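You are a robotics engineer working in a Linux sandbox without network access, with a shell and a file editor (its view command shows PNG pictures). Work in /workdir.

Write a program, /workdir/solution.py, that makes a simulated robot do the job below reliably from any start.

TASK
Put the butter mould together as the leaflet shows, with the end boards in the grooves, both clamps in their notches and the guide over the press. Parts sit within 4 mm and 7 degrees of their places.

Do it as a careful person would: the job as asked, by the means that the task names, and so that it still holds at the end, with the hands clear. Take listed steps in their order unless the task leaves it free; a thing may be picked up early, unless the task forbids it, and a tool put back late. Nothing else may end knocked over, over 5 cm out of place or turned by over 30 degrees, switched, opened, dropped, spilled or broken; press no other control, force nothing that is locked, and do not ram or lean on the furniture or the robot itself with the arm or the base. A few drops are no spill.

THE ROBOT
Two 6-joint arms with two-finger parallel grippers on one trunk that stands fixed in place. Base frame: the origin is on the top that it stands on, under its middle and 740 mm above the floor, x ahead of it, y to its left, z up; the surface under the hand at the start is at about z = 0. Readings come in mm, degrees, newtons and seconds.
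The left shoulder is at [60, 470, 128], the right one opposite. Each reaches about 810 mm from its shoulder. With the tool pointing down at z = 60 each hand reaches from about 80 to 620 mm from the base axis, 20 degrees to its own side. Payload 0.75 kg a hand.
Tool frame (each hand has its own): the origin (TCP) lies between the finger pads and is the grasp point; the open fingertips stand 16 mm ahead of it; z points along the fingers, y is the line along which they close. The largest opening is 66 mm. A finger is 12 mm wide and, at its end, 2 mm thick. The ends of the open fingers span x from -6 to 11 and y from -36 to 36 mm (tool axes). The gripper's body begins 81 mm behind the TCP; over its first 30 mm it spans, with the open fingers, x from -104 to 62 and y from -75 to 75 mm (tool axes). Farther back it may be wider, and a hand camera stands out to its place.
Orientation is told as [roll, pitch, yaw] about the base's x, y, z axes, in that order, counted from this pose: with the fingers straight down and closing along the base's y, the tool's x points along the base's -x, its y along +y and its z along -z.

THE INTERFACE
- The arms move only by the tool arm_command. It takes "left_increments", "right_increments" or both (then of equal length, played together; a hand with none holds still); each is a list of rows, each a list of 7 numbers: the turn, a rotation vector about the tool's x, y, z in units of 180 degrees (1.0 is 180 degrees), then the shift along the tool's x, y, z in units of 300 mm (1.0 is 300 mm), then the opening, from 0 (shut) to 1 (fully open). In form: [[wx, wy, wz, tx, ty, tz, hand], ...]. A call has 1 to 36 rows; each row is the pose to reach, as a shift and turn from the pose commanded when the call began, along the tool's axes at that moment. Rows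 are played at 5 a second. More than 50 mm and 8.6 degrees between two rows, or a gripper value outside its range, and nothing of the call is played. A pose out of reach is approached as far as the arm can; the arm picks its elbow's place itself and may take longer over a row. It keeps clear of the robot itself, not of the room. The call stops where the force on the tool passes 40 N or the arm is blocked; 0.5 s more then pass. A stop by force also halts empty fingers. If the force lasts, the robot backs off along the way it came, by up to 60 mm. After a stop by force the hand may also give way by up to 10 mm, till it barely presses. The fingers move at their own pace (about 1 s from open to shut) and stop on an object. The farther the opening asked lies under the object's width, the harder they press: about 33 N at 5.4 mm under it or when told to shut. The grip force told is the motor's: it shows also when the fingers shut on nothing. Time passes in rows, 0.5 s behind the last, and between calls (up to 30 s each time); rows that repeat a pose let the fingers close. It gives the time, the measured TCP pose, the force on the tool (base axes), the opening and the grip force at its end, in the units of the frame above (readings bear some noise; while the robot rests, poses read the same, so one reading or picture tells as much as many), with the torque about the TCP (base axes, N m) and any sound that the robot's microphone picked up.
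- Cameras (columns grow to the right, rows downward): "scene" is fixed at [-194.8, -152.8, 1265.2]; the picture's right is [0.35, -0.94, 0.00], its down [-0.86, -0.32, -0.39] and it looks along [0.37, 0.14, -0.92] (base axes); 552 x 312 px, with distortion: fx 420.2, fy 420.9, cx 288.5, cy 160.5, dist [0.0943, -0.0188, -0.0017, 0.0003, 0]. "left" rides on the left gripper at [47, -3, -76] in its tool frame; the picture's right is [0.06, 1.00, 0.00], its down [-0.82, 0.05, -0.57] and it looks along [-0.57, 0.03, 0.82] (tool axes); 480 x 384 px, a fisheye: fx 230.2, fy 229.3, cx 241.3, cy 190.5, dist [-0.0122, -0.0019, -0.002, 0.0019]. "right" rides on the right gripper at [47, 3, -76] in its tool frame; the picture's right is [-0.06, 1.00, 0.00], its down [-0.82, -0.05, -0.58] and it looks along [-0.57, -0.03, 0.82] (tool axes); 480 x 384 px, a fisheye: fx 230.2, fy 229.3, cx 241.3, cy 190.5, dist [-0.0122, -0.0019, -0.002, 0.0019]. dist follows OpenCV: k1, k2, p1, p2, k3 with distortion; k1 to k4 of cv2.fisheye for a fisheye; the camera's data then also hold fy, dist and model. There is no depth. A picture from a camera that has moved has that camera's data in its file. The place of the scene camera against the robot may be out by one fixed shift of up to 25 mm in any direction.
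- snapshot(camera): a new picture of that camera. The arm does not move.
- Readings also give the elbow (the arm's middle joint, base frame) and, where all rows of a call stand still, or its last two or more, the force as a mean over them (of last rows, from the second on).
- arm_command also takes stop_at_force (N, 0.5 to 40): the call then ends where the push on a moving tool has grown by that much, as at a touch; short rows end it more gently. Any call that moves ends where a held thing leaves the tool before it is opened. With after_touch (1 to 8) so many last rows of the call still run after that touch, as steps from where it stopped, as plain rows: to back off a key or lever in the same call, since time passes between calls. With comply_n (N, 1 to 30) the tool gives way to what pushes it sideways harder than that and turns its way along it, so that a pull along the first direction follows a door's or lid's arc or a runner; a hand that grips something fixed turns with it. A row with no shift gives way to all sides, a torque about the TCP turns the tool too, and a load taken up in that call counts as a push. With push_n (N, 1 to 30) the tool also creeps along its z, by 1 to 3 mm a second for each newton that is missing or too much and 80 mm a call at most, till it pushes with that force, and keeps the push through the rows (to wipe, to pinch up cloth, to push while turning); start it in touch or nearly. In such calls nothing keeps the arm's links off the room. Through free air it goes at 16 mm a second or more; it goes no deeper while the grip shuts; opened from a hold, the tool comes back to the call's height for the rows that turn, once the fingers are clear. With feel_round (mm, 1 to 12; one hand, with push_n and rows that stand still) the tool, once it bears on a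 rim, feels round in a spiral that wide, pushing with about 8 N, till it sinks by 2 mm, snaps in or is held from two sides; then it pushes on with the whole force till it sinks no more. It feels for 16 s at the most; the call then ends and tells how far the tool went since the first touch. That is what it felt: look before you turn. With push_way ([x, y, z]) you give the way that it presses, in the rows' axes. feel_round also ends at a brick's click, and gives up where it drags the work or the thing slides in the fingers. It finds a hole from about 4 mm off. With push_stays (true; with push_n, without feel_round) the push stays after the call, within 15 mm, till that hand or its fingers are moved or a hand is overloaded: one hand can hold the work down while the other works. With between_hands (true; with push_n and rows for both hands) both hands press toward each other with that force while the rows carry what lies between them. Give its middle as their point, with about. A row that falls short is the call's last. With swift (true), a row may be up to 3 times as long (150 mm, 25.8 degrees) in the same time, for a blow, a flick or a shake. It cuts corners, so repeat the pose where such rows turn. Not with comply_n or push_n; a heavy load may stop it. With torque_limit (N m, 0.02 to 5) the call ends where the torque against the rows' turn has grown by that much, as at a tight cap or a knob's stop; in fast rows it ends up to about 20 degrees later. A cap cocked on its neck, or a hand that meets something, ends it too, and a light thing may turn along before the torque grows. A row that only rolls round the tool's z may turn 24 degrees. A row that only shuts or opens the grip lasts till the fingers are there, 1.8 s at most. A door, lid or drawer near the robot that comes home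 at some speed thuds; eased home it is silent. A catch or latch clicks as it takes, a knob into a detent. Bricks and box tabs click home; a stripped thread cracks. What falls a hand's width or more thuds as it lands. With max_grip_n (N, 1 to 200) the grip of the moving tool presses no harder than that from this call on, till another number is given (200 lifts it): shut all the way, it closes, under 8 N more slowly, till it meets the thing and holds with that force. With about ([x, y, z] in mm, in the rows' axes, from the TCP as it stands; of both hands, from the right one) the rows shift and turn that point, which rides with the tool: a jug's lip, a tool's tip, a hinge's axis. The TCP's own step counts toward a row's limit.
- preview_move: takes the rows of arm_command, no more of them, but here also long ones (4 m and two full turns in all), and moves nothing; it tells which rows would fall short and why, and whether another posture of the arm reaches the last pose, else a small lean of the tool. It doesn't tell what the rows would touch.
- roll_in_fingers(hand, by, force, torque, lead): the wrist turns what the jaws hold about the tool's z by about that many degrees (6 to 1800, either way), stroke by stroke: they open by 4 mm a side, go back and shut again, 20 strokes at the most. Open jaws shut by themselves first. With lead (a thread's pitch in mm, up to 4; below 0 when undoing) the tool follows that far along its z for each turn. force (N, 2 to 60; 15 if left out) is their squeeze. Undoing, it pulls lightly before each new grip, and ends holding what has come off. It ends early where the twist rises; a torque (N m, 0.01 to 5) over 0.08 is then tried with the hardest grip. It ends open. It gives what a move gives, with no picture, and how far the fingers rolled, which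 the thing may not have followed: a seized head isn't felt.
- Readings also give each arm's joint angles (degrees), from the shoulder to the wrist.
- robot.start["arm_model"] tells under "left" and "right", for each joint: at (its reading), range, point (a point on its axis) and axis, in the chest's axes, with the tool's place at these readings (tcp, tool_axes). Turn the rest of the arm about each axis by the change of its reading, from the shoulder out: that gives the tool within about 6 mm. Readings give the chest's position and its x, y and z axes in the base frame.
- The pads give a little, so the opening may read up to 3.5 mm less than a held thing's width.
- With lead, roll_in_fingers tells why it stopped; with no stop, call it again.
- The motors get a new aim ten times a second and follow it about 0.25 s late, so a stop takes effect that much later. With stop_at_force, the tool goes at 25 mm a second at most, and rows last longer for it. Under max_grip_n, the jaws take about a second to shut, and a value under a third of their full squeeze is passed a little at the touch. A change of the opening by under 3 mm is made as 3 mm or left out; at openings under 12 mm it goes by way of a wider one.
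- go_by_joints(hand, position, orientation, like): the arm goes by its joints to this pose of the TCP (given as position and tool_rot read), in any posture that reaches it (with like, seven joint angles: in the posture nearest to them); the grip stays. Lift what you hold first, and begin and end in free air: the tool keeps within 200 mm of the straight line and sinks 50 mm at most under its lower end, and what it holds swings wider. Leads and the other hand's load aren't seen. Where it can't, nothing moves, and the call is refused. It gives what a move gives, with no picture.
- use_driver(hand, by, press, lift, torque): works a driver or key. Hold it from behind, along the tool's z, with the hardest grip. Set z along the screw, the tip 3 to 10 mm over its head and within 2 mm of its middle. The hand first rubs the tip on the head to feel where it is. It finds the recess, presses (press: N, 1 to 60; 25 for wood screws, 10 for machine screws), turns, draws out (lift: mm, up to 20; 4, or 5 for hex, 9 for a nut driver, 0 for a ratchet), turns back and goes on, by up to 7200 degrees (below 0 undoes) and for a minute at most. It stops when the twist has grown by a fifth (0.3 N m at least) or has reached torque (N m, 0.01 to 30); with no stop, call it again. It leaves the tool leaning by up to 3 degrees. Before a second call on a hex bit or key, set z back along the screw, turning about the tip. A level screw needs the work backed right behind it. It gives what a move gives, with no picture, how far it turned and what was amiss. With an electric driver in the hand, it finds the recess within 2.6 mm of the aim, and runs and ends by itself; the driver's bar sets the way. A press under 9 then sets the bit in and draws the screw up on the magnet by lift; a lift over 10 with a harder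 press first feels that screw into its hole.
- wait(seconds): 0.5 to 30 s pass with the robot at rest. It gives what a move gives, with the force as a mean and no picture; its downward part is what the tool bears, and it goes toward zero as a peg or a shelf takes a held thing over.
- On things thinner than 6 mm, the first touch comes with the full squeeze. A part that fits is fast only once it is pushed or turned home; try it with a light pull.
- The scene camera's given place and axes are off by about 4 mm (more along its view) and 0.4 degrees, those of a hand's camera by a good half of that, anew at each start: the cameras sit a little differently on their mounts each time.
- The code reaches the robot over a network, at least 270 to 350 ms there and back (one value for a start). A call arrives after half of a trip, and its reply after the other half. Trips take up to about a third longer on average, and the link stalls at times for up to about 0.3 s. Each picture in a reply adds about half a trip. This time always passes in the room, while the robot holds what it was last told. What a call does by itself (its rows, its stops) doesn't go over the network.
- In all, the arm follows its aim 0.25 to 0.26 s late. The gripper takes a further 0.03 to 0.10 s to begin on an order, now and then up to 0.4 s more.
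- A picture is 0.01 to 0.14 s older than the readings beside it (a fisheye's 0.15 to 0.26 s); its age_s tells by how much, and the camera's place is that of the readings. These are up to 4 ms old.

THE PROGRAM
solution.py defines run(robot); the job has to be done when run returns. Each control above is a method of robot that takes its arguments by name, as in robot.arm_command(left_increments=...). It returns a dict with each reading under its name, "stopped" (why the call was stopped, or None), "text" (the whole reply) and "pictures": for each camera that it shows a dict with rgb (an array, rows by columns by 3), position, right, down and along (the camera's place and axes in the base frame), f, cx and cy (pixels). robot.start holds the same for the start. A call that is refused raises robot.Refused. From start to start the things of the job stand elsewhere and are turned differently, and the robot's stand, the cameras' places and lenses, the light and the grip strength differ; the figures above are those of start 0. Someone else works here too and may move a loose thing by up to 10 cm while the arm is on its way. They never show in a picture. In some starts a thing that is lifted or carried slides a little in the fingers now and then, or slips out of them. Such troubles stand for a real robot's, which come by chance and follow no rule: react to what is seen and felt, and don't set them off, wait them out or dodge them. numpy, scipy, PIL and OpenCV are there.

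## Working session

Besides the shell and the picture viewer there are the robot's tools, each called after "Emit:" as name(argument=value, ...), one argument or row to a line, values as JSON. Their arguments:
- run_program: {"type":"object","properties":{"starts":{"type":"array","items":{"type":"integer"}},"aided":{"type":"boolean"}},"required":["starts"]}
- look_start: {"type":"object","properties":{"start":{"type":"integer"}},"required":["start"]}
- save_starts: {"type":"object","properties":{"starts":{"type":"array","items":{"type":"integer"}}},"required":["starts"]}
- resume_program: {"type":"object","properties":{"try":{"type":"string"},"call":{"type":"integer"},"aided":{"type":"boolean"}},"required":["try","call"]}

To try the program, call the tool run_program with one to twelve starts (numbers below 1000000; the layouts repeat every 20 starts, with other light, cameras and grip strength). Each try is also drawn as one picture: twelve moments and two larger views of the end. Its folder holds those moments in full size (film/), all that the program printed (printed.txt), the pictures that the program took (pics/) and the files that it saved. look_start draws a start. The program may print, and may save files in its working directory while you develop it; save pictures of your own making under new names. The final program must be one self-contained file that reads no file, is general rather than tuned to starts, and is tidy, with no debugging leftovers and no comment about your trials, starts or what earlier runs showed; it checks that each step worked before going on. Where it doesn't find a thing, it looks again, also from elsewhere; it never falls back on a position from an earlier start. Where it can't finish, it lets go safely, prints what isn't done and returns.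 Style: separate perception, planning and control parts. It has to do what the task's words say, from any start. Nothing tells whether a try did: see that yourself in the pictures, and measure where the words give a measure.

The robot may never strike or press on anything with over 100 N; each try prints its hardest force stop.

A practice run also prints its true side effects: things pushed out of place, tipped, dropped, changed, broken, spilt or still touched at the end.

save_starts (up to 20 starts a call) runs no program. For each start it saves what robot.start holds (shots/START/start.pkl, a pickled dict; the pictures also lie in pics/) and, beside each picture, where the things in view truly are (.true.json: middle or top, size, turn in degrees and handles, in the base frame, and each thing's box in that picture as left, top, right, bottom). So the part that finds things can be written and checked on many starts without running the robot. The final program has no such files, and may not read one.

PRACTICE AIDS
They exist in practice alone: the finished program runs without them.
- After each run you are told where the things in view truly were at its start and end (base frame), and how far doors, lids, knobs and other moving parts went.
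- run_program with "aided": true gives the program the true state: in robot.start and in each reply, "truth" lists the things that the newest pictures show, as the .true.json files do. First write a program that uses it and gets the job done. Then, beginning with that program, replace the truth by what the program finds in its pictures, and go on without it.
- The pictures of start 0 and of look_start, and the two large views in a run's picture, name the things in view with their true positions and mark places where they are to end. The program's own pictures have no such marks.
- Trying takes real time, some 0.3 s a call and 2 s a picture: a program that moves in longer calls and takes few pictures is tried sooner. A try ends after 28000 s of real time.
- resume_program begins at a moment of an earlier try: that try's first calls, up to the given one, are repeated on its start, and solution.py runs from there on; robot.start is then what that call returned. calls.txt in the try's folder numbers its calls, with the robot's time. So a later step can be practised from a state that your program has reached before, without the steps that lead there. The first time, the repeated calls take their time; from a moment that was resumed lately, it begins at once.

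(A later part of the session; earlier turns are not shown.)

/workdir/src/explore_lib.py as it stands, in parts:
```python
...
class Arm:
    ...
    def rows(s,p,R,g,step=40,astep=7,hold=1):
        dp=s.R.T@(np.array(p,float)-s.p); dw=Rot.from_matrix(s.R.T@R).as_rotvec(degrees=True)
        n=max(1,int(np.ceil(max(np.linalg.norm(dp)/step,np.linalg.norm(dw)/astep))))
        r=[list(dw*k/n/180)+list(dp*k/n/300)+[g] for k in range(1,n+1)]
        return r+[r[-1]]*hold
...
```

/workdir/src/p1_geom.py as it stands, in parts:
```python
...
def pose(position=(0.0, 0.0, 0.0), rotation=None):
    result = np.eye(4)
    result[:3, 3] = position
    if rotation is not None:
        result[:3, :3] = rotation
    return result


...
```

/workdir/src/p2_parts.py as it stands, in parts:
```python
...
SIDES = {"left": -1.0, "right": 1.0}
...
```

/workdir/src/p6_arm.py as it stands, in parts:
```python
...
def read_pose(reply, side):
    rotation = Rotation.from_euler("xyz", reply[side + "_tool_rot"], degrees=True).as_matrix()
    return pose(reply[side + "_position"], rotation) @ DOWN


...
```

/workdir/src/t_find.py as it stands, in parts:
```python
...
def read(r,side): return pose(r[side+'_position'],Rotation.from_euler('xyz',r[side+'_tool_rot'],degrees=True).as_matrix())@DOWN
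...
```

```bash
cd /workdir; cat src/p8_hands.py src/wrap.py src/dev.py src/slips.py src/joints.py src/t_plan.py; ls runs runs/010_start30; ls runs/010_start30/pics | head -5
```

```text
# ======================================================================================
# Control: handling the things, with a look at every step
# ======================================================================================

class Hands:
    """Both arms, guided by their cameras."""

    def __init__(self, robot):
        mounts = {}
        for side in SIDES:
            camera = Camera(side, robot.start["pictures"][side])
            told_lens = inverse(read_pose(robot.start, side)) @ camera.told
            mounts[side] = HandMount(side, told_lens, find_lens(camera, told_lens))
        self.belief = Belief({"scene": FixedMount(), **mounts})
        self.eyes = Eyes(robot, self.belief)
        self.arms = {side: Arm(robot, side, mounts[side]) for side in SIDES}
        self.camera = None                         # the newest picture of a hand

    def held_by(self, arm):
        return self.belief.held.get(arm.side, [None])[0]

    def carried(self, arm):
        """The pose of what an arm holds, in its tool's frame."""
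        return arm.mount.lens @ self.belief.held[arm.side][1]

    # ---- getting about

    def go(self, arm, goal):
        """Take an arm to a tool pose, with the other arm out of the way."""
        for other in self.arms.values():
            if other is not arm:
                self.park(other)
        self.cross(arm, goal)

    def cross(self, arm, goal):
        """Take an arm to a tool pose, passing over everything."""
        name, below = self.held_by(arm), FINGERTIP + 4
        if name:
            points = apply(self.carried(arm), self.belief[name].shape.corners)
            below = max(-(points @ tool[2, :3]).min() for tool in (arm.tool, goal))
        others = self.belief.others(*map(self.held_by, self.arms.values()))
        tops = [apply(body.frame, body.shape.corners)[:, 2].max() for body in others]
        near = np.linalg.norm((goal - arm.tool)[:2, 3]) < 20 and distance(arm.tool, goal)[1] < 12
        arm.travel(goal, 0.0 if near else min(max(tops + [115.0]), 140.0) + below + 22, 30.0 if name else 42.0)

    def park(self, arm):
        goal = pose(shoulder(arm.side) + (260, 20 * SIDES[arm.side], 110)) @ DOWN
        if distance(arm.tool, goal)[0] > 60:
            self.cross(arm, goal)

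    # ---- looking

    def look(self, arm, wanted=None):
        """Take a picture with a hand; tells for each thing in view whether it is where it is believed."""
        self.camera = self.eyes.picture(arm.side, arm.width)
        arm.joints = arm.mount.joints_of(self.camera.told)
        return self.eyes.track(self.camera, wanted)

    def inspect(self, spot, range_, wanted=None, swing=0.0, arms=None):
        """Look at a spot with an empty hand; None if no hand gets there."""
        view = viewpoint([arm for arm in arms or self.arms.values() if not self.held_by(arm)], spot, range_, swing)
        if view is None:
            return None
        arm, tool = view
        arm.opening = FULL_OPENING
        self.go(arm, tool)
        return self.look(arm, wanted)

    def overview(self):
        """A picture of the scene camera, with the arms out of its way."""
        for arm in self.arms.values():
            self.park(arm)
        return self.eyes.picture("scene")

    def find_again(self, name):
        """Search for a thing: in the newest picture, from the scene camera, then from all round."""
        belief, eyes = self.belief, self.eyes
        last = belief[name].middle if name in belief.bodies else None
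        if last is not None and self.camera is not None and eyes.find(self.camera, name, last, 150.0):
            return
        if eyes.find(self.overview(), name):
            return
        spots = [apply(belief["mat"].frame, (x, y, 0)) for y in (0, -270, 270) for x in (-90, 90)]
        for spot in ([] if last is None else [last]) + spots:
            if self.inspect(spot, 290.0) is not None and eyes.find(self.camera, name):
                return
        raise Trouble(f"the {name} can't be found")

    # ---- taking

    def approach(self, name, plan):
        """Bring a hand over a thing and see it there. plan() gives the grasp first, with whatever else."""
        for _ in range(5):
            planned = plan()
            if planned is None:
                raise Trouble(f"there is no way to take the {name}")
            grasp, believed = planned[0], self.belief[name].frame
            grasp.arm.opening = FULL_OPENING
            self.go(grasp.arm, self.above(name, grasp, 34.0))
            if not self.look(grasp.arm, name).get(name):
                self.find_again(name)
            elif max(distance(believed, self.belief[name].frame)) < 12.0:
                return planned
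        raise Trouble(f"the {name} can't be seen well enough")

    def above(self, name, grasp, gap=None):
        """The tool's pose for a grasp, or with the fingertips a gap over the thing."""
        body = self.belief[name]
        tool = body.frame @ grasp.hold
        if gap is None:
            return tool
        top = apply(body.frame, body.shape.corners)[:, 2].max()
        return grasp.arm.raised(tool, top + gap - apply(tool, (0, 0, FINGERTIP))[2])

    def take(self, name, grasp):
        """From over a thing: come down round it and shut the fingers on it."""
        arm, believed = grasp.arm, self.belief[name].frame
        arm.opening = grasp.opening
        arm.move(self.above(name, grasp, 12.0))
        if not self.look(arm, name).get(name) or max(distance(believed, self.belief[name].frame)) > 12.0:
            raise Trouble(f"the {name} is no longer under the hand")
        if np.linalg.norm((self.above(name, grasp) - arm.tool)[:2, 3]) > 2.0:
            arm.move(self.above(name, grasp, 8.0))
        self.grip(name, grasp)

    def grip(self, name, grasp):
        """Move the open fingers round a thing and shut them."""
        arm, goal = grasp.arm, self.above(name, grasp)
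        for _ in range(4):
            arm.move(goal, 6.0)
            miss = np.abs((inverse(goal) @ arm.tool)[:3, 3])
            if (miss < (2.5, 1.2, 1.5)).all() and distance(goal, arm.tool)[1] < 0.8:
                break
        if miss.max() > 5.0:
            raise Trouble(f"the fingers don't get round the {name}")
        tool = arm.tool
        arm.set_opening(0.0)
        if not -5.0 < arm.width - grasp.width < 2.5:
            raise Trouble(f"the fingers have shut to {arm.width:.0f} mm, not on the {name}")
        self.eyes.grab(arm.side, name, tool, grasp.hold)

    def lift(self, name, grasp):
        """Take a thing and see it hang in the fingers."""
        self.take(name, grasp)
        grasp.arm.move(grasp.arm.raised(grasp.arm.tool, LIFT), 6.0)
        self.check_hold(grasp.arm)

    def check_hold(self, arm, wanted=None):
        """Look how a thing hangs in the fingers, and where a wanted thing is."""
        name = self.held_by(arm)
        if arm.width < HANDLING[kind_of(name)].width - 6.0:
            raise Trouble(f"the {name} has slipped out")
        return self.look(arm, wanted)

    # ---- letting go

    def let_go(self, arm, room=RELEASE):
        """Open the fingers a little and draw them up off whatever is between them."""
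        arm.relax()
        if self.held_by(arm):
            self.eyes.release(arm.side, arm.tool)
        arm.set_opening(min(max(arm.width + room, arm.opening), FULL_OPENING))
        arm.move(arm.raised(arm.tool, 42.0), 7.0)
        arm.opening = FULL_OPENING

    def put_down(self, arm, keep_clear=()):
        """Stand what an arm holds on a free place of the mat."""
        name = self.held_by(arm)
        self.belief[name].frame = arm.tool @ self.carried(arm)
        frame = free_place(self.belief, arm, name, inverse(self.carried(arm)), keep_clear)
        if frame is None:
            raise Trouble(f"there is no free place for the {name}")
        self.go(arm, arm.raised(frame @ inverse(self.carried(arm)), LIFT + 10))
        for height in (HOVER, 7.0):
            self.check_hold(arm)
            arm.move(shift(z=height) @ frame @ inverse(self.carried(arm)), 4.0)
        arm.move(shift(z=-3.0) @ frame @ inverse(self.carried(arm)), 2.0, touching=True)
        self.let_go(arm)
        self.look(arm, name)

    def slide_base(self, grasp, goal):
        """From over the base: pinch its rim and slide it to a place on the mat."""
        arm = grasp.arm
        self.take("base", grasp)
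        arm.drag(shift(z=1.0) @ goal @ inverse(self.carried(arm)))
        self.let_go(arm, 9.0)
        frame = self.belief["base"].frame
        self.belief.put("base", shift(*frame[:2, 3], MAT_TOP - 0.5) @ turn("z", heading(frame)), spread((3, 3, 0.7), (0.5, 0.5, 3)))

    def hand_over(self, name, giving, offer, taking):
        """Offer a held thing in a frame and take it with the other hand."""
        giver, taker = giving.arm, taking.arm
        self.go(giver, offer @ inverse(self.carried(giver)))
        self.check_hold(giver)
        taker.opening = taking.opening
        self.cross(taker, self.belief[name].frame @ taking.hold @ shift(z=-70.0))
        self.look(taker)
        taker.move(self.belief[name].frame @ taking.hold @ shift(z=-30.0))
        self.check_hold(giver)
        self.look(taker)
        self.grip(name, taking)
        del self.belief.held[giver.side]
        giver.set_opening(giver.width + 2 * RELEASE)
        giver.move(giver.tool @ shift(z=-60.0))
        giver.opening = FULL_OPENING
        self.park(giver)
        self.belief.loosen([name], spread(2.0, 2.0))
        self.check_hold(taker)


class Insertion:
    """Lowers a held part into its seat, gate by gate; heights count from the seat."""

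    def __init__(self, hands, arm, place):
        self.hands, self.arm, self.place = hands, arm, place    # place() gives the seat's frame
        self.name = hands.held_by(arm)
        self.handling, shape = HANDLING[kind_of(self.name)], hands.belief[self.name].shape
        self.feet = np.array([(x, y, 0) for x in (shape.low[0], shape.high[0]) for y in (shape.low[1], shape.high[1])])

    def tool(self, height):
        return self.place() @ shift(z=height) @ inverse(self.hands.carried(self.arm))

    def offsets(self):
        """How far the part's lower corners are from where they belong."""
        return apply(inverse(self.place()) @ self.arm.tool @ self.hands.carried(self.arm), self.feet) - self.feet

    def lined_up(self, factor=1.0):
        return (np.abs(self.offsets()[:, :2]).max(0) < factor * np.array(self.handling.play)).all()

    def look(self):
        """Whether the mould shows where it is believed to be."""
        verdict = self.hands.check_hold(self.arm, "base")
        return np.mean([verdict[name] for name in self.hands.eyes.group("base") if name in verdict] or [1.0]) > 0.3

    def run(self):
        arm, top = self.arm, self.handling.gates[0] + HOVER
        for _ in range(3):
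            self.hands.go(arm, arm.raised(self.tool(top), 8.0))
            if self.look() and np.abs(self.offsets()[:, :2]).max() < 20:
                break
            if not self.look():
                self.hands.find_again("base")
        else:
            raise Trouble("the mould can't be seen well enough")
        for _ in range(5):
            if all(self.pass_gate(gate) for gate in self.handling.gates) and self.push_home():
                return
            arm.move(shift(z=max(top - self.offsets()[:, 2].min(), 0.0)) @ arm.tool, 5.0)
            self.hands.eyes.disturb()
            self.look()
        raise Trouble(f"the {self.name} doesn't go in")

    def line_up(self, gate):
        """Hover exactly over a gate, coming down a little with every correction."""
        arm = self.arm
        if self.offsets()[:, 2].mean() > gate + 14.0:
            arm.move(self.tool(gate + 11.0), 4.0)
        for _ in range(4):
            self.look()
            height = min(self.offsets()[:, 2].mean(), gate + 10.0)
            if height < gate + 9.0 and self.lined_up(1.4):
                return
            for _ in range(5):
                height = max(height - 1.5, gate + 5.0)
                arm.move(self.tool(height), 3.0)
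                if self.lined_up():
                    break

    def pass_gate(self, gate):
        """Lower the part some way past a gate, wiggling it where it catches."""
        self.line_up(gate)
        inside = max(gate - 7.0, 2.5)
        press = self.tool(inside - 3.5)
        self.arm.move(press, 2.0, touching=True)
        for size in (1.5, 2.5, 3.5, 4.5):
            if self.offsets()[:, 2].mean() < inside:
                return True
            self.arm.wiggle(press, self.place(), size)
            self.hands.eyes.disturb()
        return self.offsets()[:, 2].mean() < inside

    def push_home(self):
        """Press the part into its seat and see that it is down at both ends."""
        for push in (3.0, 7.0, 12.0):
            self.arm.move(self.tool(-push), 4.0, touching=True)
            self.hands.eyes.disturb()
            self.look()
            if self.offsets()[:, 2].max() < 3.0:
                return True
            self.arm.wiggle(self.tool(-push), self.place(), 2.0)
        return False



# ---- development wrapper
import pickle, time, traceback
_run = run
_KIND = {'butter mould base':'base','long mould side':'side','mould end board':'end','mould clamp':'clamp','butter press':'press','press guide':'guide','butter mould board':'mat'}
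class _Log:
    def __init__(s, robot): s.r = robot; s.start = robot.start; s.log = [("start", {}, robot.start)]; s.Refused = robot.Refused; s.t = 0
    def __getattr__(s, k):
        def f(**kw):
            r = getattr(s.r, k)(**kw); s.log.append((k, kw, r)); s.t = r.get("time", s.t)
            if r.get("stopped") or "out of reach" in r.get("text", ""): print("   TEXT", r["text"][:400].replace("\n", " | "))
            return r
        return f
def _things(r):
    t = r.get('truth') or []
    return t['things'] if isinstance(t, dict) else t
def _truth(L, B, name):
    c = [t for t in _things(L.log[-1][2]) if _KIND.get(t['name']) == kind_of(name)]
    mat = [t for t in _things(L.start) if _KIND.get(t['name']) == 'mat']
    if not c or not mat or name not in B.bodies: return ''
    G = shift(*mat[0]['centre'][:2]) @ turn('z', wrap(mat[0]['yaw'] + 90, 180)) @ inverse(shift(*B['mat'].frame[:2, 3]) @ turn('z', heading(B['mat'].frame)))
    p = apply(G @ B[name].frame, (0, 0, B[name].shape.high[2] / 2)); t = min(c, key=lambda t: np.linalg.norm(t['centre'] - p))
    return f"{p - t['centre']} {lean(B[name].frame):.1f}/{t['tilt']}"
def _trace(L):
    np.set_printoptions(precision=1, suppress=True, linewidth=200)
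    look, follow, opening = Hands.look, Arm.follow, Arm.set_opening
    def tlook(self, arm, wanted=None):
        B = self.belief; before = inverse(B['mat'].frame) @ arm.tool; self.eyes.last.clear(); pre = (B.save(), set(self.eyes.firm), dict(self.eyes.seated), wanted, dict(self.eyes.last_told)); t0 = time.process_time()
        v = look(self, arm, wanted); L.views.append((len(L.log) - 1, B.save(), arm.width, pre)); h = ""
        for n in (wanted, self.held_by(arm)):
            if n: h += f" |{n} <{self.eyes.last.get(n)}> {_truth(L, B, n)}"
        if arm.side in B.held:
            g = inverse(self.carried(arm)); h += f" hold {g[:3,3]} {Rotation.from_matrix((g@inverse(DOWN))[:3,:3]).as_euler('xyz',degrees=True)}"
        print(f"  #{len(L.log)-1} v{len(L.views)-1} t{L.t:.0f} {arm.side[0]} {time.process_time()-t0:.1f}s d{twist_between(before,inverse(B['mat'].frame)@arm.tool)[:3]}", " ".join(k.upper().replace(" ","") for k, x in v.items() if not x), h, flush=True)
        return v
    def tfollow(self, path, touching=False):
        follow(self, path, touching); t = twist_between(self.mount.tool(path[-1]), self.tool); r = L.log[-1][2]
        print(f"    #{len(L.log)-1} {self.side[0]} n{len(path)}{'T' if touching else ''} at{self.tool[:3,3]} miss{t[:3]}{np.degrees(t[3:])} F{np.array(r[self.side+'_wrist_force'])} w{self.width}", flush=True)
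    def topen(self, o):
        opening(self, o); print(f"    #{len(L.log)-1} opening {o:.0f} -> {self.width} f{L.log[-1][2][self.side+'_gripper_force']} at{self.tool[:3,3]}")
    Hands.look, Arm.follow, Arm.set_opening = tlook, tfollow, topen
    for cls, names in ((Job, "fit_part move_base set_aside straighten review"), (Hands, "find_again slide_base take put_down hand_over"), (Insertion, "pass_gate push_home line_up")):
        for name in names.split():
            if hasattr(cls, name):
                def make(name, f, cls):
                    def g(self, *a, **k):
                        if cls is not Insertion: print("==", name, [x for x in a if isinstance(x, str)], flush=True)
                        r = f(self, *a, **k)
                        if cls is Insertion: o = self.offsets(); print("   --", name, a, r, "off", o.mean(0), "ends", o[:2].mean(0), o[2:].mean(0), flush=True)
                        return r
                    return g
                setattr(cls, name, make(name, getattr(cls, name), cls))
def run(robot):
    L = _Log(robot); L.views = []; _trace(L)
    try:
        _run(L)
    except Exception:
        traceback.print_exc(file=__import__("sys").stdout)
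    finally:
        if type(robot).__name__ != "Replay": pickle.dump((L.log, L.views), open("log.pkl", "wb"))
import sys,time,pickle,json,glob; sys.path.insert(0,'/workdir/src')
from viewer import grid,lab,pics
for _f in sorted(glob.glob('/workdir/src/p[0-9]_*.py')): exec(compile(open(_f).read(),_f,'exec'))
np.set_printoptions(linewidth=220,suppress=True,precision=2)
KIND={'butter mould base':'base','long mould side':'side','mould end board':'end','mould clamp':'clamp','butter press':'press','press guide':'guide','butter mould board':'mat'}
def truth_frames(things):
    out={}; n={}
    for t in sorted(things,key=lambda t:abs(t['centre'][1])):
        k=KIND.get(t['name'])
        if not k: continue
        n[k]=n.get(k,0)+1; name=k+(' %d'%n[k] if k in('side','end','clamp') else '')
        yaw=t['yaw']+(90 if k in('end','clamp','guide','mat') else 0)
        F=shift(*t['centre'])@turn('z',yaw)
        if t['tilt']>45: F=F@turn('x',t['tilt'])
        out[name]=F@shift(z=-(11.5 if k=='mat' else SHAPES[k].high[2]/2))
    return out
def shot(n):
    s=pickle.load(open(f'/workdir/shots/{n}/start.pkl','rb')); return s,truth_frames(json.load(open(f'/workdir/shots/{n}/pics/000_scene.true.json'))['things'])
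def overlay(cam,bodies,S=2,rgb=None,held=None):
    im=cv2.resize(np.ascontiguousarray(np.clip(cam.rgb if rgb is None else rgb,0,255)[...,::-1].astype(np.uint8)),None,fx=S,fy=S,interpolation=cv2.INTER_CUBIC)
    m=cv2.resize(cam.usable,None,fx=S,fy=S,interpolation=cv2.INTER_NEAREST); im[m==0]=im[m==0]*.75+[30,0,30]
    for b in bodies:
        o=Outline(cam,b,bodies,held=b.name==held)
        if o.count:
            o.search(cam,3)
            for p,m in zip(o.pixels,o.match()): cv2.circle(im,(int((p[0]+.5)*S),int((p[1]+.5)*S)),1,(255,0,0) if m>.5 else (0,0,255),-1)
    return im
class Run:
        s.log,s.views=pickle.load(open(f'/workdir/runs/{path}/log.pkl','rb')); s.start=s.log[0][2]
        class R: start=s.start
        s.job=Job(R); s.B=s.job.belief; s.E=s.job.eyes
    def cam(s,v):
        i,saved,w=s.views[v][:3]; s.B.restore(saved); (name,p),=s.log[i][2]['pictures'].items()
        c=Camera(name,p); keep=s.B.save(); s.job.eyes.prepare(c,w); s.B.restore(keep); s.B.aim(c); return c
    def things(s,i):
        while 'truth' not in s.log[i][2]: i-=1
        t=s.log[i][2]['truth']; return t['things'] if isinstance(t,dict) else t
    def show(s,vs,out='/workdir/view/a.png',n=2,S=2,crop=(40,0,440,310)):
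        ims=[]
        for v in vs:
            c=s.cam(v); im=overlay(c,s.B.others(),S,held=s.B.held.get(c.name,[0])[0])[crop[1]*S:crop[3]*S,crop[0]*S:crop[2]*S][::-1,::-1]; ims.append(lab(im,v))
        cv2.imwrite(out,grid(ims,n))
def pe(F): return np.r_[F[:3,3],Rotation.from_matrix(F[:3,:3]).as_euler('xyz',degrees=True)]
def sd(B,n): return np.sqrt(np.diag(B.doubt)[B.rows[n]])*[1,1,1,57.3,57.3,57.3]
import sys,re,glob
for f in sorted(sum([glob.glob(f'/workdir/runs/{a}*/printed.txt') for a in sys.argv[1:]],[])):
    out=[];last=None;held=0;t0=None;n=0
    for l in open(f):
        m=re.search(r' t(\d+) .*\|(\w+ ?\d?) <[^|]*hold \[(.*?)\] \[(.*?)\]',l)
        if 'opening 0 ->' in l and last is None: n+=1
        if re.search(r'opening [1-9]',l): last=None
        if 'left the tool' in l and l.startswith('Setback'): out.append(f'OUT({last and last[1]} after t{last and last[0]})'); last=None
        if m:
            t,name=int(m[1]),m[2]; p=[float(x) for x in m[3].split()]; r=[float(x) for x in m[4].split()]
            if last and last[1]==name:
                held+=t-last[0]
                if abs(p[2]-last[2][2])>2.5 or abs(r[1]-last[3][1])>3.2: out.append(f't{t} {name} dz{p[2]-last[2][2]:.0f} dx{p[0]-last[2][0]:.0f} dp{r[1]-last[3][1]:.0f}')
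            last=(t,name,p,r)
    print(f.split('/')[-2],'grips',n,'held',held,out)
exec(open('/workdir/src/dev.py').read())
def series(path):
    log,_=pickle.load(open(f'/workdir/runs/{path}/log.pkl','rb')); s=log[0][2]
    q={k:joint_angles(k,read_pose(s,k)) for k in SIDES}; cmd={k:tool_pose(k,q[k]) for k in SIDES}; out=[]
    for i,(kind,kw,r) in enumerate(log):
        if kind!='arm_command': continue
        for k in SIDES:
            new=joint_angles(k,read_pose(r,k))
            if k+'_increments' in kw:
                rows=kw[k+'_increments']; c0=joint_angles(k,cmd[k]); row=np.array(rows[-1])
                cmd[k]=cmd[k]@pose(row[3:6]*300,Rotation.from_rotvec(row[:3]*np.pi).as_matrix())
                out.append(dict(i=i,side=k,n=len(rows),q0=q[k],q1=new,c0=c0,c1=joint_angles(k,cmd[k]),F=np.array(r[k+'_wrist_force']),w=r[k+'_grip_width'],stop=r['stopped']))
                if r['stopped']: cmd[k]=tool_pose(k,new)
            q[k]=new
    return out
if __name__=='__main__':
    import re
    ims=[]
    for path in sys.argv[1:]:
        touch={int(m[1]) for m in re.finditer(r'#(\d+) [lr] n\d+T',open(f'/workdir/runs/{path}/printed.txt').read())}
        S=[d for d in series(path) if d['n']<=4 and d['i'] not in touch and d['i']-1 not in touch and d['w']<50]
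        for j in range(6):
            im=np.full((300,300,3),255,np.uint8); R=1.8 if j==1 else 0.8
            cv2.line(im,(0,150),(300,150),(200,200,200)); cv2.line(im,(150,0),(150,300),(200,200,200)); cv2.line(im,(0,300),(300,0),(220,220,220))
            for d in S: cv2.circle(im,(int(150+150*(d['c1']-d['q0'])[j]/R),int(150-150*(d['q1']-d['q0'])[j]/R)),2,(255,0,0) if d['side']=='left' else (0,0,255),-1)
            ims.append(lab(im,f'{path[-2:]} q{j+1} +-{R}'))
    cv2.imwrite('/workdir/view/a.png',grid(ims,6))
exec(open('src/dev.py').read())
class Rb: pass
for n in [int(a) for a in sys.argv[1:]] or range(20):
    s,T=shot(n); t0=time.time(); r=Rb(); r.start=s
    B=Belief({k:HandMount(k,np.eye(4),np.eye(4)) for k in SIDES}); arms={k:Arm(r,k,B.mounts[k]) for k in SIDES}
    for k,f in T.items(): B.put(k,f,spread(1,1))
    out=''
    if not workable(B,arms,T['base'],SEATS,(0,-18,18)):
        p=plan_base_move(B,arms)
        if not p:
            name,way=plan_clearing(B,arms); g,_,_=plan_grasp(B,arms.values(),name,[(None,B[name].frame)])
            f=free_place(B,g.arm,name,g.hold,way); out+='aside %s %s->%s '%(name,B[name].frame[:2,3].round(),f[:2,3].round()); B[name].frame=f
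            p=plan_base_move(B,arms)
        g,goal=p; out+='%s%s->%s %.0fmm %.0fdeg yaw %.0f'%(g.arm.side[0],T['base'][:2,3].round(),goal[:2,3].round(),*distance(T['base'],goal),wrap(heading(goal),180)); B['base'].frame=goal
    t1=time.time(); seated={}
    for name in NAMES[2:]:
        if name not in B.bodies: out+=' (skip)'; continue
        if lean(B[name].frame)>45:
            p=plan_handover(B,arms.values(),name)
            if not p: out+=' NOHANDOVER'; break
            f=free_place(B,p[2].arm,name,p[2].hold); out+=' [ho %s o%.0f %s->%s]'%(p[0].arm.side,p[0].opening,B[name].frame[:2,3].round(),f[:2,3].round()); B[name].frame=f
        p=plan_grasp(B,arms.values(),name,[(k,seat_frame(B,k,seated)) for k in SEATS if kind_of(k)==kind_of(name) and k not in seated])
        if not p: out+=' NONE:'+name; break
        g,seat,half=p; f=seat_frame(B,seat,seated)@half; q=g.arm.mount.joints(shift(z=HANDLING[kind_of(name)].gates[0]+HOVER)@f@g.hold)
        out+=' %s%s:t%.0f,x%.0f,o%.0f,e%.0f'%(name[0],g.arm.side[0].upper(),180-lean(g.hold),apply(g.hold,(0,0,16))[0],g.opening,q[2]); B[name].frame=f; seated[seat]=name
    print(n,out,'%.1f+%.1f'%(t1-t0,time.time()-t1),flush=True)
runs:
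002_start10
003_start10
004_start10
005_start10
006_start10
007_start10
008_start15
009_start1
009_start15
009_start4
010_start21
010_start30
010_start31
010_start35
010_start36
010_start39

runs/010_start30:
calls.txt
film
film.png
log.pkl
pics
printed.txt
solution.py
000_left.json
000_left.png
000_right.json
000_right.png
000_scene.json
```

```bash
cd /workdir; export OMP_NUM_THREADS=1; cat > src/t_told.py <<'E'
exec(open('/workdir/src/dev.py').read())
from scipy.optimize import least_squares
for path in sys.argv[1:]:
    log,_=pickle.load(open(f'/workdir/runs/{path}/log.pkl','rb'))
    for side in SIDES:
        last=read_pose(log[0][2],side); R=[];T=[]
        for kind,kw,r in log:
            if kind=='arm_command': last=read_pose(r,side)
            if side in (r.get('pictures') or {}):
                p=r['pictures'][side]; R.append(last); T.append(pose(p['position'],np.array([p['right'],p['down'],p['along']]).T))
        R=np.array(R);T=np.array(T)
        A=np.concatenate([R[:,:3,:3],np.tile(np.eye(3),(len(R),1,1))],2).reshape(-1,6); b=(T[:,:3,3]-R[:,:3,3]).ravel()
        x=np.linalg.lstsq(A,b,rcond=None)[0]; res=(A@x-b).reshape(-1,3); n=np.linalg.norm(res,axis=1)
        print(path,side,len(R),x,'res med/90/max',np.percentile(n,[50,90,100]))
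E
python3 src/t_told.py 010_start31 010_start36 010_start30 010_start21; sed -n 1,400p runs/010_start31/printed.txt | grep -n "==\|--\|from its" | head -70
```

```text
010_start31 left 41 [ 47.01  -2.81 -75.76  -0.74   0.21  -0.49] res med/90/max [0.25 0.41 0.65]
010_start31 right 62 [ 47.01   2.84 -76.01   0.89  -0.56  -0.18] res med/90/max [0.27 0.44 1.35]
010_start36 left 56 [ 47.08  -2.77 -75.85  -0.02  -0.94  -0.67] res med/90/max [0.25 0.43 0.63]
010_start36 right 188 [ 47.03   2.79 -75.44   0.44   1.02   0.4 ] res med/90/max [0.26 0.43 1.26]
010_start30 left 20 [ 47.01  -3.25 -75.85   0.58  -0.04  -0.54] res med/90/max [0.22 0.4  0.54]
010_start30 right 122 [ 46.99   2.82 -75.89  -0.35   0.79  -0.22] res med/90/max [0.33 0.62 1.29]
010_start21 left 66 [ 47.04  -2.8  -75.91  -0.3   -0.8   -0.69] res med/90/max [0.29 0.41 0.75]
010_start21 right 9 [ 46.86   2.93 -76.6    0.73   0.76  -0.8 ] res med/90/max [0.12 0.3  0.31]
8:== move_base []
9:== set_aside ['clamp 1']
12:== take ['clamp 1']
19:== put_down []
32:== move_base []
33:== set_aside ['guide']
36:== take ['guide']
46:== put_down []
58:== move_base []
61:== slide_base []
62:== take ['base']
74:== fit_part ['side']
78:== take ['side 1']
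91:   -- line_up (9.0,) None off [ 0.7 -0.4 16.9] ends [ 0.7 -0.4 16.5] [ 0.7 -0.5 17.3]
93:   -- pass_gate (9.0,) True off [ 0.3  0.7 -0.1] ends [ 0.3  0.9 -0.4] [0.3 0.6 0.3]
96:   -- push_home () True off [ 0.7  1.2 -0.5] ends [ 0.7  1.3 -0.8] [ 0.7  1.  -0.2]
101:side 1: 0.8 mm and 0.3 degrees from its seat
102:== fit_part ['side']
105:== take ['side 2']
116:   -- line_up (9.0,) None off [-0.6  0.  17. ] ends [-0.6 -0.4 17.4] [-0.6  0.4 16.7]
118:   -- pass_gate (9.0,) True off [-0.1  0.2 -1.1] ends [-0.1  0.2 -0.9] [-0.1  0.2 -1.4]
121:   -- push_home () True off [ 0.6 -0.5 -1.2] ends [ 0.6 -0.8 -3.2] [ 0.6 -0.3  0.8]
126:side 2: 0.9 mm and 0.4 degrees from its seat
127:== fit_part ['end']
131:== take ['end 1']
153:   -- line_up (65.0,) None off [-0.2 -0.2 71.2] ends [-0.2 -0.5 71.1] [-0.2 -0.  71.3]
155:   -- pass_gate (65.0,) True off [ 1.8  0.2 57.8] ends [ 1.8  0.4 57.3] [ 1.8 -0.  58.2]
162:   -- line_up (45.0,) None off [-0.5 -0.2 50.5] ends [-0.5 -0.1 50.3] [-0.5 -0.2 50.6]
164:   -- pass_gate (45.0,) True off [-0.5  0.  33.8] ends [-0.5 -0.1 33.8] [-0.5  0.2 33.8]
167:   -- push_home () True off [-0.1 -1.  -0.4] ends [-0.1 -0.8 -0.6] [-0.1 -1.3 -0.2]
172:end 1: 1.0 mm and 0.3 degrees from its seat
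173:== fit_part ['end']
176:== take ['end 2']
193:   -- line_up (65.0,) None off [-0.9  0.4 71.6] ends [-0.9  0.6 71.5] [-0.9  0.2 71.8]
195:   -- pass_gate (65.0,) True off [ 0.9  0.7 55.2] ends [ 0.9  0.7 54.9] [ 0.9  0.8 55.4]
202:   -- line_up (45.0,) None off [-0.6 -0.6 47.9] ends [-0.6 -0.6 48.1] [-0.6 -0.5 47.8]
204:   -- pass_gate (45.0,) True off [-0.3  0.  35. ] ends [-0.3 -0.2 35. ] [-0.3  0.2 35. ]
207:   -- push_home () True off [-0.7 -0.6 -0. ] ends [-0.7 -0.8 -0.3] [-0.7 -0.4  0.2]
212:end 2: 1.1 mm and 0.9 degrees from its seat
213:== fit_part ['clamp']
217:== take ['clamp 1']
228:   -- line_up (28.0,) None off [-0.5 -0.3 37. ] ends [-0.5 -0.3 37. ] [-0.5 -0.4 37. ]
230:   -- pass_gate (28.0,) True off [ 0.9 -0.4 17.1] ends [ 0.9 -0.8 16.9] [ 0.9  0.1 17.3]
232:   -- line_up (8.0,) None off [ 0.7  0.4 16.8] ends [ 0.7  0.  16.6] [ 0.7  0.8 17. ]
237:   -- pass_gate (8.0,) True off [ 0.1 -1.6 -1.5] ends [ 0.1 -1.6 -1.5] [ 0.1 -1.6 -1.5]
240:   -- push_home () True off [ 0.2  0.  -1. ] ends [ 0.2  0.6 -0.6] [ 0.2 -0.5 -1.4]
245:clamp 1: 0.8 mm and 0.4 degrees from its seat
246:== fit_part ['clamp']
250:== take ['clamp 2']
262:   -- line_up (28.0,) None off [-1.1  0.1 36.1] ends [-1.1 -0.1 36.2] [-1.1  0.3 35.9]
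264:   -- pass_gate (28.0,) True off [-0.3 -0.6 17.5] ends [-0.3 -0.4 17.6] [-0.3 -0.8 17.3]
280:   -- line_up (8.0,) None off [ 0.1 -0.6 11.6] ends [ 0.1 -0.7 11.7] [ 0.1 -0.4 11.6]
283:   -- pass_gate (8.0,) True off [ 0.5 -0.1 -0.6] ends [ 0.5  0.1 -0.6] [ 0.5 -0.2 -0.6]
286:   -- push_home () True off [-0.8 -0.5 -0.5] ends [-0.8 -0.2 -1.2] [-0.8 -0.8  0.3]
291:clamp 2: 1.3 mm and 0.3 degrees from its seat
292:== fit_part ['press']
296:== take ['press']
315:   -- line_up (65.0,) None off [ 0.4  0.1 68.2] ends [ 0.4  0.2 68.1] [ 0.4  0.  68.3]
317:   -- pass_gate (65.0,) True off [-0.  -0.4 46.9] ends [-0.  -0.7 46.7] [-0.  -0.1 47.2]
320:   -- push_home () True off [-0.1  1.5  1.1] ends [-0.   1.8  1.1] [-0.1  1.2  1.1]
325:press: 1.7 mm and 0.3 degrees from its seat
326:== fit_part ['guide']
330:== take ['guide']
355:   -- line_up (35.0,) None off [-0.2 -0.6 39.9] ends [-0.2 -0.8 39.9] [-0.2 -0.5 39.8]
357:   -- pass_gate (35.0,) True off [ 0.2 -0.1 23.2] ends [ 0.2  0.1 23.2] [ 0.2 -0.3 23.2]
365:   -- line_up (12.0,) None off [-0.6 -0.5 20.9] ends [-0.6 -0.5 20.8] [-0.6 -0.5 20.9]
367:   -- pass_gate (12.0,) True off [-0.5  0.3  1.2] ends [-0.5  0.3  1.2] [-0.5  0.4  1.2]
370:   -- push_home () True off [-0.7 -0.3  0.3] ends [-0.7 -0.5 -0.4] [-0.7 -0.2  1. ]
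375:guide: 0.7 mm and 0.1 degrees from its seat
```

```bash
cd /workdir; export OMP_NUM_THREADS=1; cat >> src/t_told.py <<'E'
        idx=[i for i,(k,kw,r) in enumerate(log) if side in (r.get('pictures') or {})]
        for i,e,nn in zip(idx,res,n):
            if nn>0.7:
                kw=log[i-1][1]; rows=kw.get(side+'_increments')
                print('    ',i,-e,log[i-1][0],rows and (len(rows),np.array(rows[-1][3:6])*300))
E
python3 src/t_told.py 010_start31 010_start36 010_start30 010_start21; sed -n 74,172p runs/010_start31/printed.txt | cut -c1-230
```

```text
010_start31 left 41 [ 47.01  -2.81 -75.76  -0.74   0.21  -0.49] res med/90/max [0.25 0.41 0.65]
010_start31 right 62 [ 47.01   2.84 -76.01   0.89  -0.56  -0.18] res med/90/max [0.27 0.44 1.35]
     31 [-0.17 -0.38 -1.28] arm_command (27, array([-140.48, -144.24,  138.12]))
010_start36 left 56 [ 47.08  -2.77 -75.85  -0.02  -0.94  -0.67] res med/90/max [0.25 0.43 0.63]
010_start36 right 188 [ 47.03   2.79 -75.44   0.44   1.02   0.4 ] res med/90/max [0.26 0.43 1.26]
     71 [-0.14 -0.18 -0.79] arm_command (21, array([124.84, 321.87, 112.1 ]))
     179 [0.24 0.04 1.03] arm_command (3, array([ -1.09,  -2.76, -13.69]))
     376 [ 0.14 -0.77 -0.99] arm_command (4, array([ 5.2 , -0.53, 21.55]))
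     737 [-0.64  0.36  0.25] arm_command (8, array([-97.86, -15.93, -16.79]))
010_start30 left 20 [ 47.01  -3.25 -75.85   0.58  -0.04  -0.54] res med/90/max [0.22 0.4  0.54]
010_start30 right 122 [ 46.99   2.82 -75.89  -0.35   0.79  -0.22] res med/90/max [0.33 0.62 1.29]
     148 [ 0.08 -0.12 -1.28] arm_command (5, array([ 6.65, -4.45, 23.36]))
     236 [ 0.2   0.11 -0.69] snapshot None
     249 [-0.1  -0.41  0.97] arm_command (8, array([ -2.58,  -2.38, -47.42]))
     306 [-0.17 -0.18 -0.69] snapshot None
     336 [-0.03 -0.18 -0.75] snapshot None
     399 [-0.34 -0.36  0.55] arm_command (7, array([ -4.66,  -2.34, -42.81]))
     412 [-0.31 -0.08 -0.64] snapshot None
010_start21 left 66 [ 47.04  -2.8  -75.91  -0.3   -0.8   -0.69] res med/90/max [0.29 0.41 0.75]
     131 [-0.22  0.15  0.7 ] arm_command (8, array([ 12.37,  -0.59, -47.58]))
010_start21 right 9 [ 46.86   2.93 -76.6    0.73   0.76  -0.8 ] res med/90/max [0.12 0.3  0.31]
== fit_part ['side']
    #68 r n18 at[ 319.7 -450.1  242.5] miss[-0.3 -0.1  4.5][ 1.  -0.9 -0.4] F[6.7 0.9 2.7] w66.0
    #69 l n17 at[289.7 157.5 134.3] miss[-2.6 -2.3 -1.3][ 0.5 -0.4 -0.5] F[ 1.4 -0.5  3.5] w65.7
  #70 v19 t196 l 0.5s d[0.1 0.  0.9]   |side 1 <2:0.82 -0:0.81> [-1.4  0.5  0.2] 0.2/0
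== take ['side 1']
    #71 l n3 at[292.4 159.3 112.5] miss[ 0.2 -0.9 -0.8][ 0.5 -0.1 -0.1] F[ 1.1 -2.   3.5] w53.7
  #72 v20 t199 l 0.6s d[ 0.1  0.  -0.3]   |side 1 <6:0.86 3:0.86> [-1.3  0.4  0.2] 0.2/0
    #73 l n6 at[293.2 159.2  79.6] miss[ 1.  -0.9  0.4][ 0.1 -0.2 -0. ] F[ 0.4 -0.7  3.6] w53.7
    #74 opening 0 -> 13.3 f33.5 at[292.7 159.5  77.9]
    #75 l n6 at[290.4 161.2 107.7] miss[-2.4  1.7 -2.2][-0.   0.6 -0. ] F[ 1.4 -0.4 -7.1] w13.3
  #76 v21 t207 l 0.4s d[-0.1 -0.  -0. ]   |side 1 <0:0.80 -1:0.81> [-0.8  0.3 -0.5] 0.7/1 hold [-0.3  0.  67.2] [   0.2    0.2 -179.9]
    #77 l n27 at[260.6  18.9 126.8] miss[ 0.  -0.7 -0.5][ 0.4 -0.5  0.2] F[ 0.  -0.8  3.1] w13.3
  #78 v22 t214 l 0.5s d[-0.4 -0.8 -0.3]   |base <13:0.96 12:0.96> [-0.3 -0.8  0.3] 0.7/1 |side 1 <-2:0.79 -4:0.78> [ 0.4 -1.4 -0.1] 1.4/1 hold [-0.3  0.2 67.6] [   0.3    0.4 -179.9]
    #79 l n4 at[262.1  19.9 112.1] miss[ 1.4  0.6 -0.7][-0.   0.   0.3] F[ 1.4 -2.4  1.8] w13.3
  #80 v23 t217 l 0.4s d[-0.2 -0.1  0.2]   |base <14:0.95 12:0.94> [-0.1 -1.   0.2] 0.6/1 |side 1 <-0:0.82 -2:0.83> [-0.3 -0.9 -0.2] 0.7/0 hold [-0.3  0.2 67.4] [   0.2    0.6 -179.8]
    #81 l n1 at[261.   19.1 109.7] miss[ 0.   0.3 -0.4][-0.  -0.  -0.1] F[ 0.7 -2.   2.5] w13.3
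  #82 v24 t219 l 0.5s d[-0.4 -0.1 -0.1]   |base <17:0.97 14:0.97> [-0.  -1.2  0.3] 0.6/1 |side 1 <-1:0.79 -3:0.81> [ 0.2 -1.5  0.2] 0.3/1 hold [-0.3  0.2 67.3] [   0.2    0.3 -179.8]
   -- line_up (9.0,) None off [ 0.7 -0.4 16.9] ends [ 0.7 -0.4 16.5] [ 0.7 -0.5 17.3]
    #83 l n9T at[261.2  17.8  92.6] miss[-0.  -0.7  0.9][-0.   0.2 -0.1] F[-1.1 -0.5  3.5] w13.3
   -- pass_gate (9.0,) True off [ 0.3  0.7 -0.1] ends [ 0.3  0.9 -0.4] [0.3 0.6 0.3]
    #84 l n1T at[260.9  17.6  92.3] miss[-0.3 -0.9  2.6][-0.   0.1 -0.1] F[ 0.8 -1.8  9.1] w13.3
  #85 v25 t224 l 0.5s d[-0.1 -0.2 -0.2]   |base <18:0.97 15:0.97> [-0.  -1.3  0.4] 0.5/1 |side 1 <-1:0.78 -4:0.78> [-0.6 -1.2 -0.1] 0.4/1 hold [-0.3  0.1 67.2] [   0.3    0.3 -179.9]
   -- push_home () True off [ 0.7  1.2 -0.5] ends [ 0.7  1.3 -0.8] [ 0.7  1.  -0.2]
    #87 opening 24 -> 24.3 f0.1 at[260.7  18.   92.7]
    #88 l n7 at[260.9  17.4 133.3] miss[ 0.2 -0.6 -1.4][ 0.2  0.  -0.1] F[ 0.  -0.5 -5.2] w24.3
    #89 l n2 at[260.6  18.  151. ] miss[-0.2  0.6  2.7][-0.3 -0.  -0. ] F[-0.2  1.2 -4.2] w66.0
  #90 v26 t232 l 0.5s d[-0.3  0.5  0.7]   |base <14:0.89 12:0.89> [-0.3 -1.   0.4] 0.6/1
side 1: 0.8 mm and 0.3 degrees from its seat
== fit_part ['side']
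    #91 l n18 at[290.4 234.4 134.9] miss[ 0.4 -0.6 -0.7][-0.8  0.1  0.1] F[-1.   1.5  0.7] w66.0
  #92 v27 t238 l 0.3s d[0.1 0.6 0.2]   |side 2 <9:0.88 6:0.88> [-1.4  0.1  0.6] 0.1/0
== take ['side 2']
    #93 l n3 at[289.6 234.1 115.8] miss[-0.4 -0.6  2.4][ 0.  -0.2  0.1] F[ 0.  -0.6  3.8] w54.0
  #94 v28 t240 l 0.3s d[-0.3 -0.2  0.1]   |side 2 <5:0.83 2:0.84> [-1.4 -0.   0.5] 0.1/0
    #95 l n6 at[290.6 234.1  80.5] miss[ 0.5 -0.5  0.5][ 0.  -0.2 -0. ] F[ 1.3 -0.8  3.3] w54.0
    #96 opening 0 -> 13.3 f32.9 at[291.4 235.1  79.7]
    #97 l n6 at[289.7 237.8 110.6] miss[-1.7  2.7 -1. ][ 0.1  0.4 -0. ] F[ 1.2 -0.7 -6.9] w13.3
  #98 v29 t248 l 0.4s d[-0.2  0.3  0.1]   |side 2 <3:0.85 2:0.85> [-1.   0.5 -0.3] 0.8/1 hold [-2.8 -0.1 69.1] [  0.  -10.8   0.3]
    #100 l n44 at[259.  -66.1 122.1] miss[ 0.2 -1.  -7.1][ 1.   0.  -0.1] F[  6.9 -23.7   1.7] w13.3
  #101 v30 t260 l 1.8s d[-0.4 -0.2 -0.2] CLAMP1  |base <-9:0.73 -12:0.73 -14:0.73> [ 0.2 -0.9 -0.4] 0.8/1 |side 2 <4:0.86 2:0.86> [ 1.7 -0.5 -1.3] 0.9/1 hold [-2.9 -0.1 69.2] [ -0.1 -10.7   0.2]
    #102 l n2 at[259.3 -64.7 111.1] miss[ 0.1  0.1 -2.9][0.2 0.  0.2] F[  6.5 -22.9   0.4] w13.3
  #103 v31 t263 l 1.7s d[-0.4 -0.1  0. ] CLAMP1  |base <-2:0.75 -4:0.75 -7:0.75> [ 0.3 -0.7 -0.4] 0.9/1 |side 2 <5:0.88 3:0.88> [ 0.8 -0.6 -1. ] 0.5/1 hold [-2.9 -0.1 69.2] [ -0.1 -10.7   0.2]
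   -- line_up (9.0,) None off [-0.6  0.  17. ] ends [-0.6 -0.4 17.4] [-0.6  0.4 16.7]
    #104 l n10T at[259.5 -64.9  93. ] miss[ 0.1 -0.2 -0.1][ 0.3  0.2 -0. ] F[  2.6 -11.2   6.8] w13.3
   -- pass_gate (9.0,) True off [-0.1  0.2 -1.1] ends [-0.1  0.2 -0.9] [-0.1  0.2 -1.4]
    #105 l n1T at[259.5 -65.   92.9] miss[ 0.1 -0.3  1.9][ 0.1  0.  -0. ] F[  3.2 -12.7  10.3] w13.3
  #106 v32 t270 l 0.8s d[-0.2 -0.2 -0. ] SIDE1  |base <-9:0.71 -12:0.71 -14:0.71> [ 0.4 -0.8 -0.3] 0.8/1 |side 2 <-9:0.79 -3:0.85> [ 1.7 -1.2 -1.1] 1.9/1 hold [-2.5  0.2 69.1] [-0.1 -9.5 -0.1]
   -- push_home () True off [ 0.6 -0.5 -1.2] ends [ 0.6 -0.8 -3.2] [ 0.6 -0.3  0.8]
    #108 opening 24 -> 24.3 f0.0 at[259.6 -65.   91.9]
    #109 l n7 at[259.2 -63.8 136.8] miss[-0.4  1.3  3. ][-0.1 -0.1 -0.3] F[-5.6 17.8 -4.1] w24.3
    #110 l n2 at[258.6 -63.7 153.4] miss[-0.7  0.1  1.6][-0.3 -0.   0.1] F[-6.2 17.3 -5.3] w65.8
  #111 v33 t278 l 1.0s d[-0.2  0.1  0.2]   |base <10:0.84 8:0.84> [ 0.1 -0.9 -0.4] 0.8/1
side 2: 0.9 mm and 0.4 degrees from its seat
== fit_part ['end']
    #112 l n31 at[320.3 450.7 241.1] miss[0.3 0.7 3.1][-1.2 -1.2  0. ] F[ 6.7 -1.8  3.8] w65.8
    #113 r n20 at[ 231.8 -171.   126.2] miss[ 0.1  3.  -0.7][-0.5 -0.4  0.6] F[0.3 0.9 4.2] w66.0
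  #114 v34 t292 r 1.7s d[ 0.1  0.5 -0.3] SIDE1  |end 1 <-1:0.81 -5:0.76> [ 0.4 -0.7  0.5] 0.6/0
== take ['end 1']
    #115 r n3 at[ 231.7 -174.9  105.4] miss[ 0.  -0.5  0.5][ 0.  -0.1 -0.4] F[0.3 0.5 3.1] w50.0
  #116 v35 t296 r 0.4s d[ 0.2 -0.1 -0.1]   |end 1 <4:0.92 2:0.92> [ 0.3 -0.4  0.5] 0.6/0
    #117 r n6 at[ 230.8 -174.4   73.3] miss[-0.7 -0.2 -0. ][ 0.1 -0.3  0.1] F[2.1 1.1 4.9] w50.0
    #118 opening 0 -> 8.9 f33.1 at[ 230.8 -174.7   71.9]
    #119 r n6 at[ 229.8 -176.3  100.9] miss[-1.  -1.7 -3. ][-0.5  0.2  0.4] F[ 0.4  1.  -5.6] w8.8
  #120 v36 t304 r 0.3s d[ 0.3 -0.6 -0. ]   |end 1 <-2:0.76 -4:0.76> [ 0.4 -1.1  0.3] 0.3/0 hold [-9.3  0.2 60.1] [-0.8 -6.1  0.1]
    #121 r n27 at[198.3 -32.3 184.3] miss[-1.2  0.8  0.3][-0.1 -0.1 -0.1] F[0.5 0.7 3.8] w8.8
  #122 v37 t311 r 0.9s d[ 0.1 -0.4 -0.2]   |base <8:0.85 8:0.85> [-0.5 -0.6 -0.1] 0.7/1 |end 1 <2:0.80 -1:0.80> [-0.4 -1.2  0.5] 0.8/1 hold [-9.3  0.2 60.1] [-0.8 -6.   0.1]
    #123 r n4 at[201.  -32.2 169.3] miss[1.8 1.1 0.1][ 0.  -0.2 -0.2] F[0.1 0.8 3.5] w8.8
  #124 v38 t314 r 1.2s d[ 0.6 -1.7 -0.4] SIDE1  |base <5:0.80 3:0.80 1:0.80> [-0.5 -0.9 -0. ] 0.7/1 |end 1 <3:0.82 0:0.82> [-1.2 -1.3  1.2] 0.8/1 hold [-9.4  0.2 60.3] [-0.9 -6.1  0.1]
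    #125 r n2 at[199.8 -33.1 165.7] miss[ 0.7  0.4 -1.3][-0.1  0.3  0.3] F[0.4 1.6 3.7] w8.8
  #126 v39 t317 r 0.8s d[ 0.3 -1.7 -0.2] SIDE1  |base <6:0.80 4:0.81> [-0.7 -1.   0. ] 0.7/1 |end 1 <-0:0.74 -2:0.74> [-0.9 -1.1  0.3] 0.4/1 hold [-9.5  0.3 60.6] [-0.9 -6.1  0.1]
    #127 r n1 at[198.4 -33.8 161.2] miss[-0.5 -0.  -2.7][-0.   0.3  0.2] F[0.8 4.8 3.5] w8.8
    #128 r n1 at[199.2 -34.7 161.1] miss[ 0.3 -1.  -2.8][-0.5 -0.2 -0.3] F[-1.2 -6.5 -3.9] w8.8
    #129 r n2 at[197.8 -35.1 162.5] miss[-1.1 -1.3 -1.5][-0.6  0.1  0.2] F[-1.  -1.8 -0.8] w8.8
    #130 r n2 at[199.1 -33.8 163. ] miss[ 0.2 -0.  -0.9][-0.1  0.3  0.2] F[-1.2 -3.  -1.8] w8.8
  #131 v40 t324 r 0.7s d[ 0.7 -1.6 -0.1]   |base <8:0.82 6:0.82> [-0.6 -0.9  0.1] 0.7/1 |end 1 <1:0.78 -2:0.77> [-1.3 -0.6  0.8] 0.4/1 hold [-9.5  0.3 60.6] [-0.8 -6.   0.1]
    #132 r n1 at[198.4 -33.4 163.3] miss[-0.6  0.3 -0.6][-0.  -0.3 -0.2] F[-1.  -4.8 -2.7] w8.8
  #133 v41 t326 r 1.0s d[ 0.6 -1.4 -0.3]   |base <9:0.83 7:0.83> [-0.7 -0.8  0.1] 0.8/1 |end 1 <3:0.84 0:0.83> [-1.7 -1.2 -0.1] 1.0/2 hold [-9.5  0.3 60.6] [-0.8 -5.9  0.1]
    #134 r n1 at[197.4 -33.5 165.3] miss[-1.5 -0.   1.3][0.1 0.1 0.1] F[-2.7 -9.3 -4.3] w8.8
    #135 r n1 at[199.2 -33.8 165.2] miss[ 0.3 -0.3  1.2][ 0.1 -0.   0.3] F[-1.5 -5.5 -1.4] w8.8
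   -- line_up (65.0,) None off [-0.2 -0.2 71.2] ends [-0.2 -0.5 71.1] [-0.2 -0.  71.3]
    #136 r n9T at[198.7 -32.3 151.6] miss[-0.4  1.1  3.1][ 0.6 -0.1 -0.3] F[0.3 1.6 3.4] w8.8
   -- pass_gate (65.0,) True off [ 1.8  0.2 57.8] ends [ 1.8  0.4 57.3] [ 1.8 -0.  58.2]
  #137 v42 t333 r 0.8s d[ 0.5 -1.3 -0.2] SIDE1  |base <9:0.82 6:0.82> [-0.7 -0.8  0. ] 0.8/1 |end 1 <1:0.83 -0:0.83> [-0.7 -1.1  0.7] 0.8/1 hold [-9.3  0.2 60.3] [-0.8 -6.2  0.2]
    #138 r n2 at[198.9 -31.9 148.9] miss[-0.3  1.1  1.9][ 0.5 -0.1 -0.1] F[-1.3 -3.7  0.1] w8.8
    #139 r n2 at[198.9 -32.3 148. ] miss[-0.3  0.8  2.5][ 0.5 -0.1 -0.1] F[-0.7  2.   3.7] w8.8
    #140 r n2 at[199.1 -32.5 145.7] miss[-0.2  0.6  1.7][0.3 0.  0.1] F[-0.8 -0.8  2.9] w8.8
    #141 r n1 at[199.7 -32.5 144.4] miss[0.4 0.6 0.9][0.2 0.1 0.1] F[-1.4 -1.1  2.4] w8.8
  #142 v43 t340 r 0.6s d[ 0.2 -1.5 -0.5] SIDE1  |base <4:0.80 3:0.80> [-0.5 -1.1  0. ] 0.9/1 |end 1 <2:0.82 -1:0.81> [-1.  -1.6  1.2] 0.8/1 hold [-9.3  0.2 60.2] [-0.7 -6.1  0.2]
   -- line_up (45.0,) None off [-0.5 -0.2 50.5] ends [-0.5 -0.1 50.3] [-0.5 -0.2 50.6]
    #143 r n8T at[200.2 -33.9 127.3] miss[ 0.2 -0.4 -0.7][-0.1  0.2  0.2] F[-1.1 -3.3  1.1] w8.8
   -- pass_gate (45.0,) True off [-0.5  0.  33.8] ends [-0.5 -0.1 33.8] [-0.5  0.2 33.8]
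    #144 r n10T at[201.  -32.4  93.9] miss[0.6 1.3 3.5][-0.  -0.1 -0.1] F[-0.1  2.  12.6] w8.8
  #145 v44 t347 r 1.0s d[ 0.6 -1.2 -0.2] SIDE1  |base <-4:0.76 -7:0.76 -9:0.76> [-0.4 -0.8  0.2] 0.8/1 |end 1 <1:0.84 -1:0.83> [-0.2 -1.3 -0.3] 0.8/1 hold [-9.3  0.2 60.5] [-0.7 -6.   0.2]
   -- push_home () True off [-0.1 -1.  -0.4] ends [-0.1 -0.8 -0.6] [-0.1 -1.3 -0.2]
    #147 opening 20 -> 19.8 f0.0 at[202.7 -33.1  94.2]
    #148 r n6 at[203.1 -35.3 134.3] miss[ 0.4 -2.2 -1.9][-0.6 -0.  -0.1] F[-0.3  1.1 -6.2] w19.8
    #149 r n2 at[203.  -35.7 148.4] miss[-0.1 -0.4 -0.9][-0.1  0.2  0. ] F[ 0.   0.7 -6. ] w66.0
  #150 v45 t355 r 0.7s d[ 0.6 -1.4 -0.1]   |base <19:0.90 17:0.89> [-0.4 -1.   0.3] 0.7/1
end 1: 1.0 mm and 0.3 degrees from its seat
```

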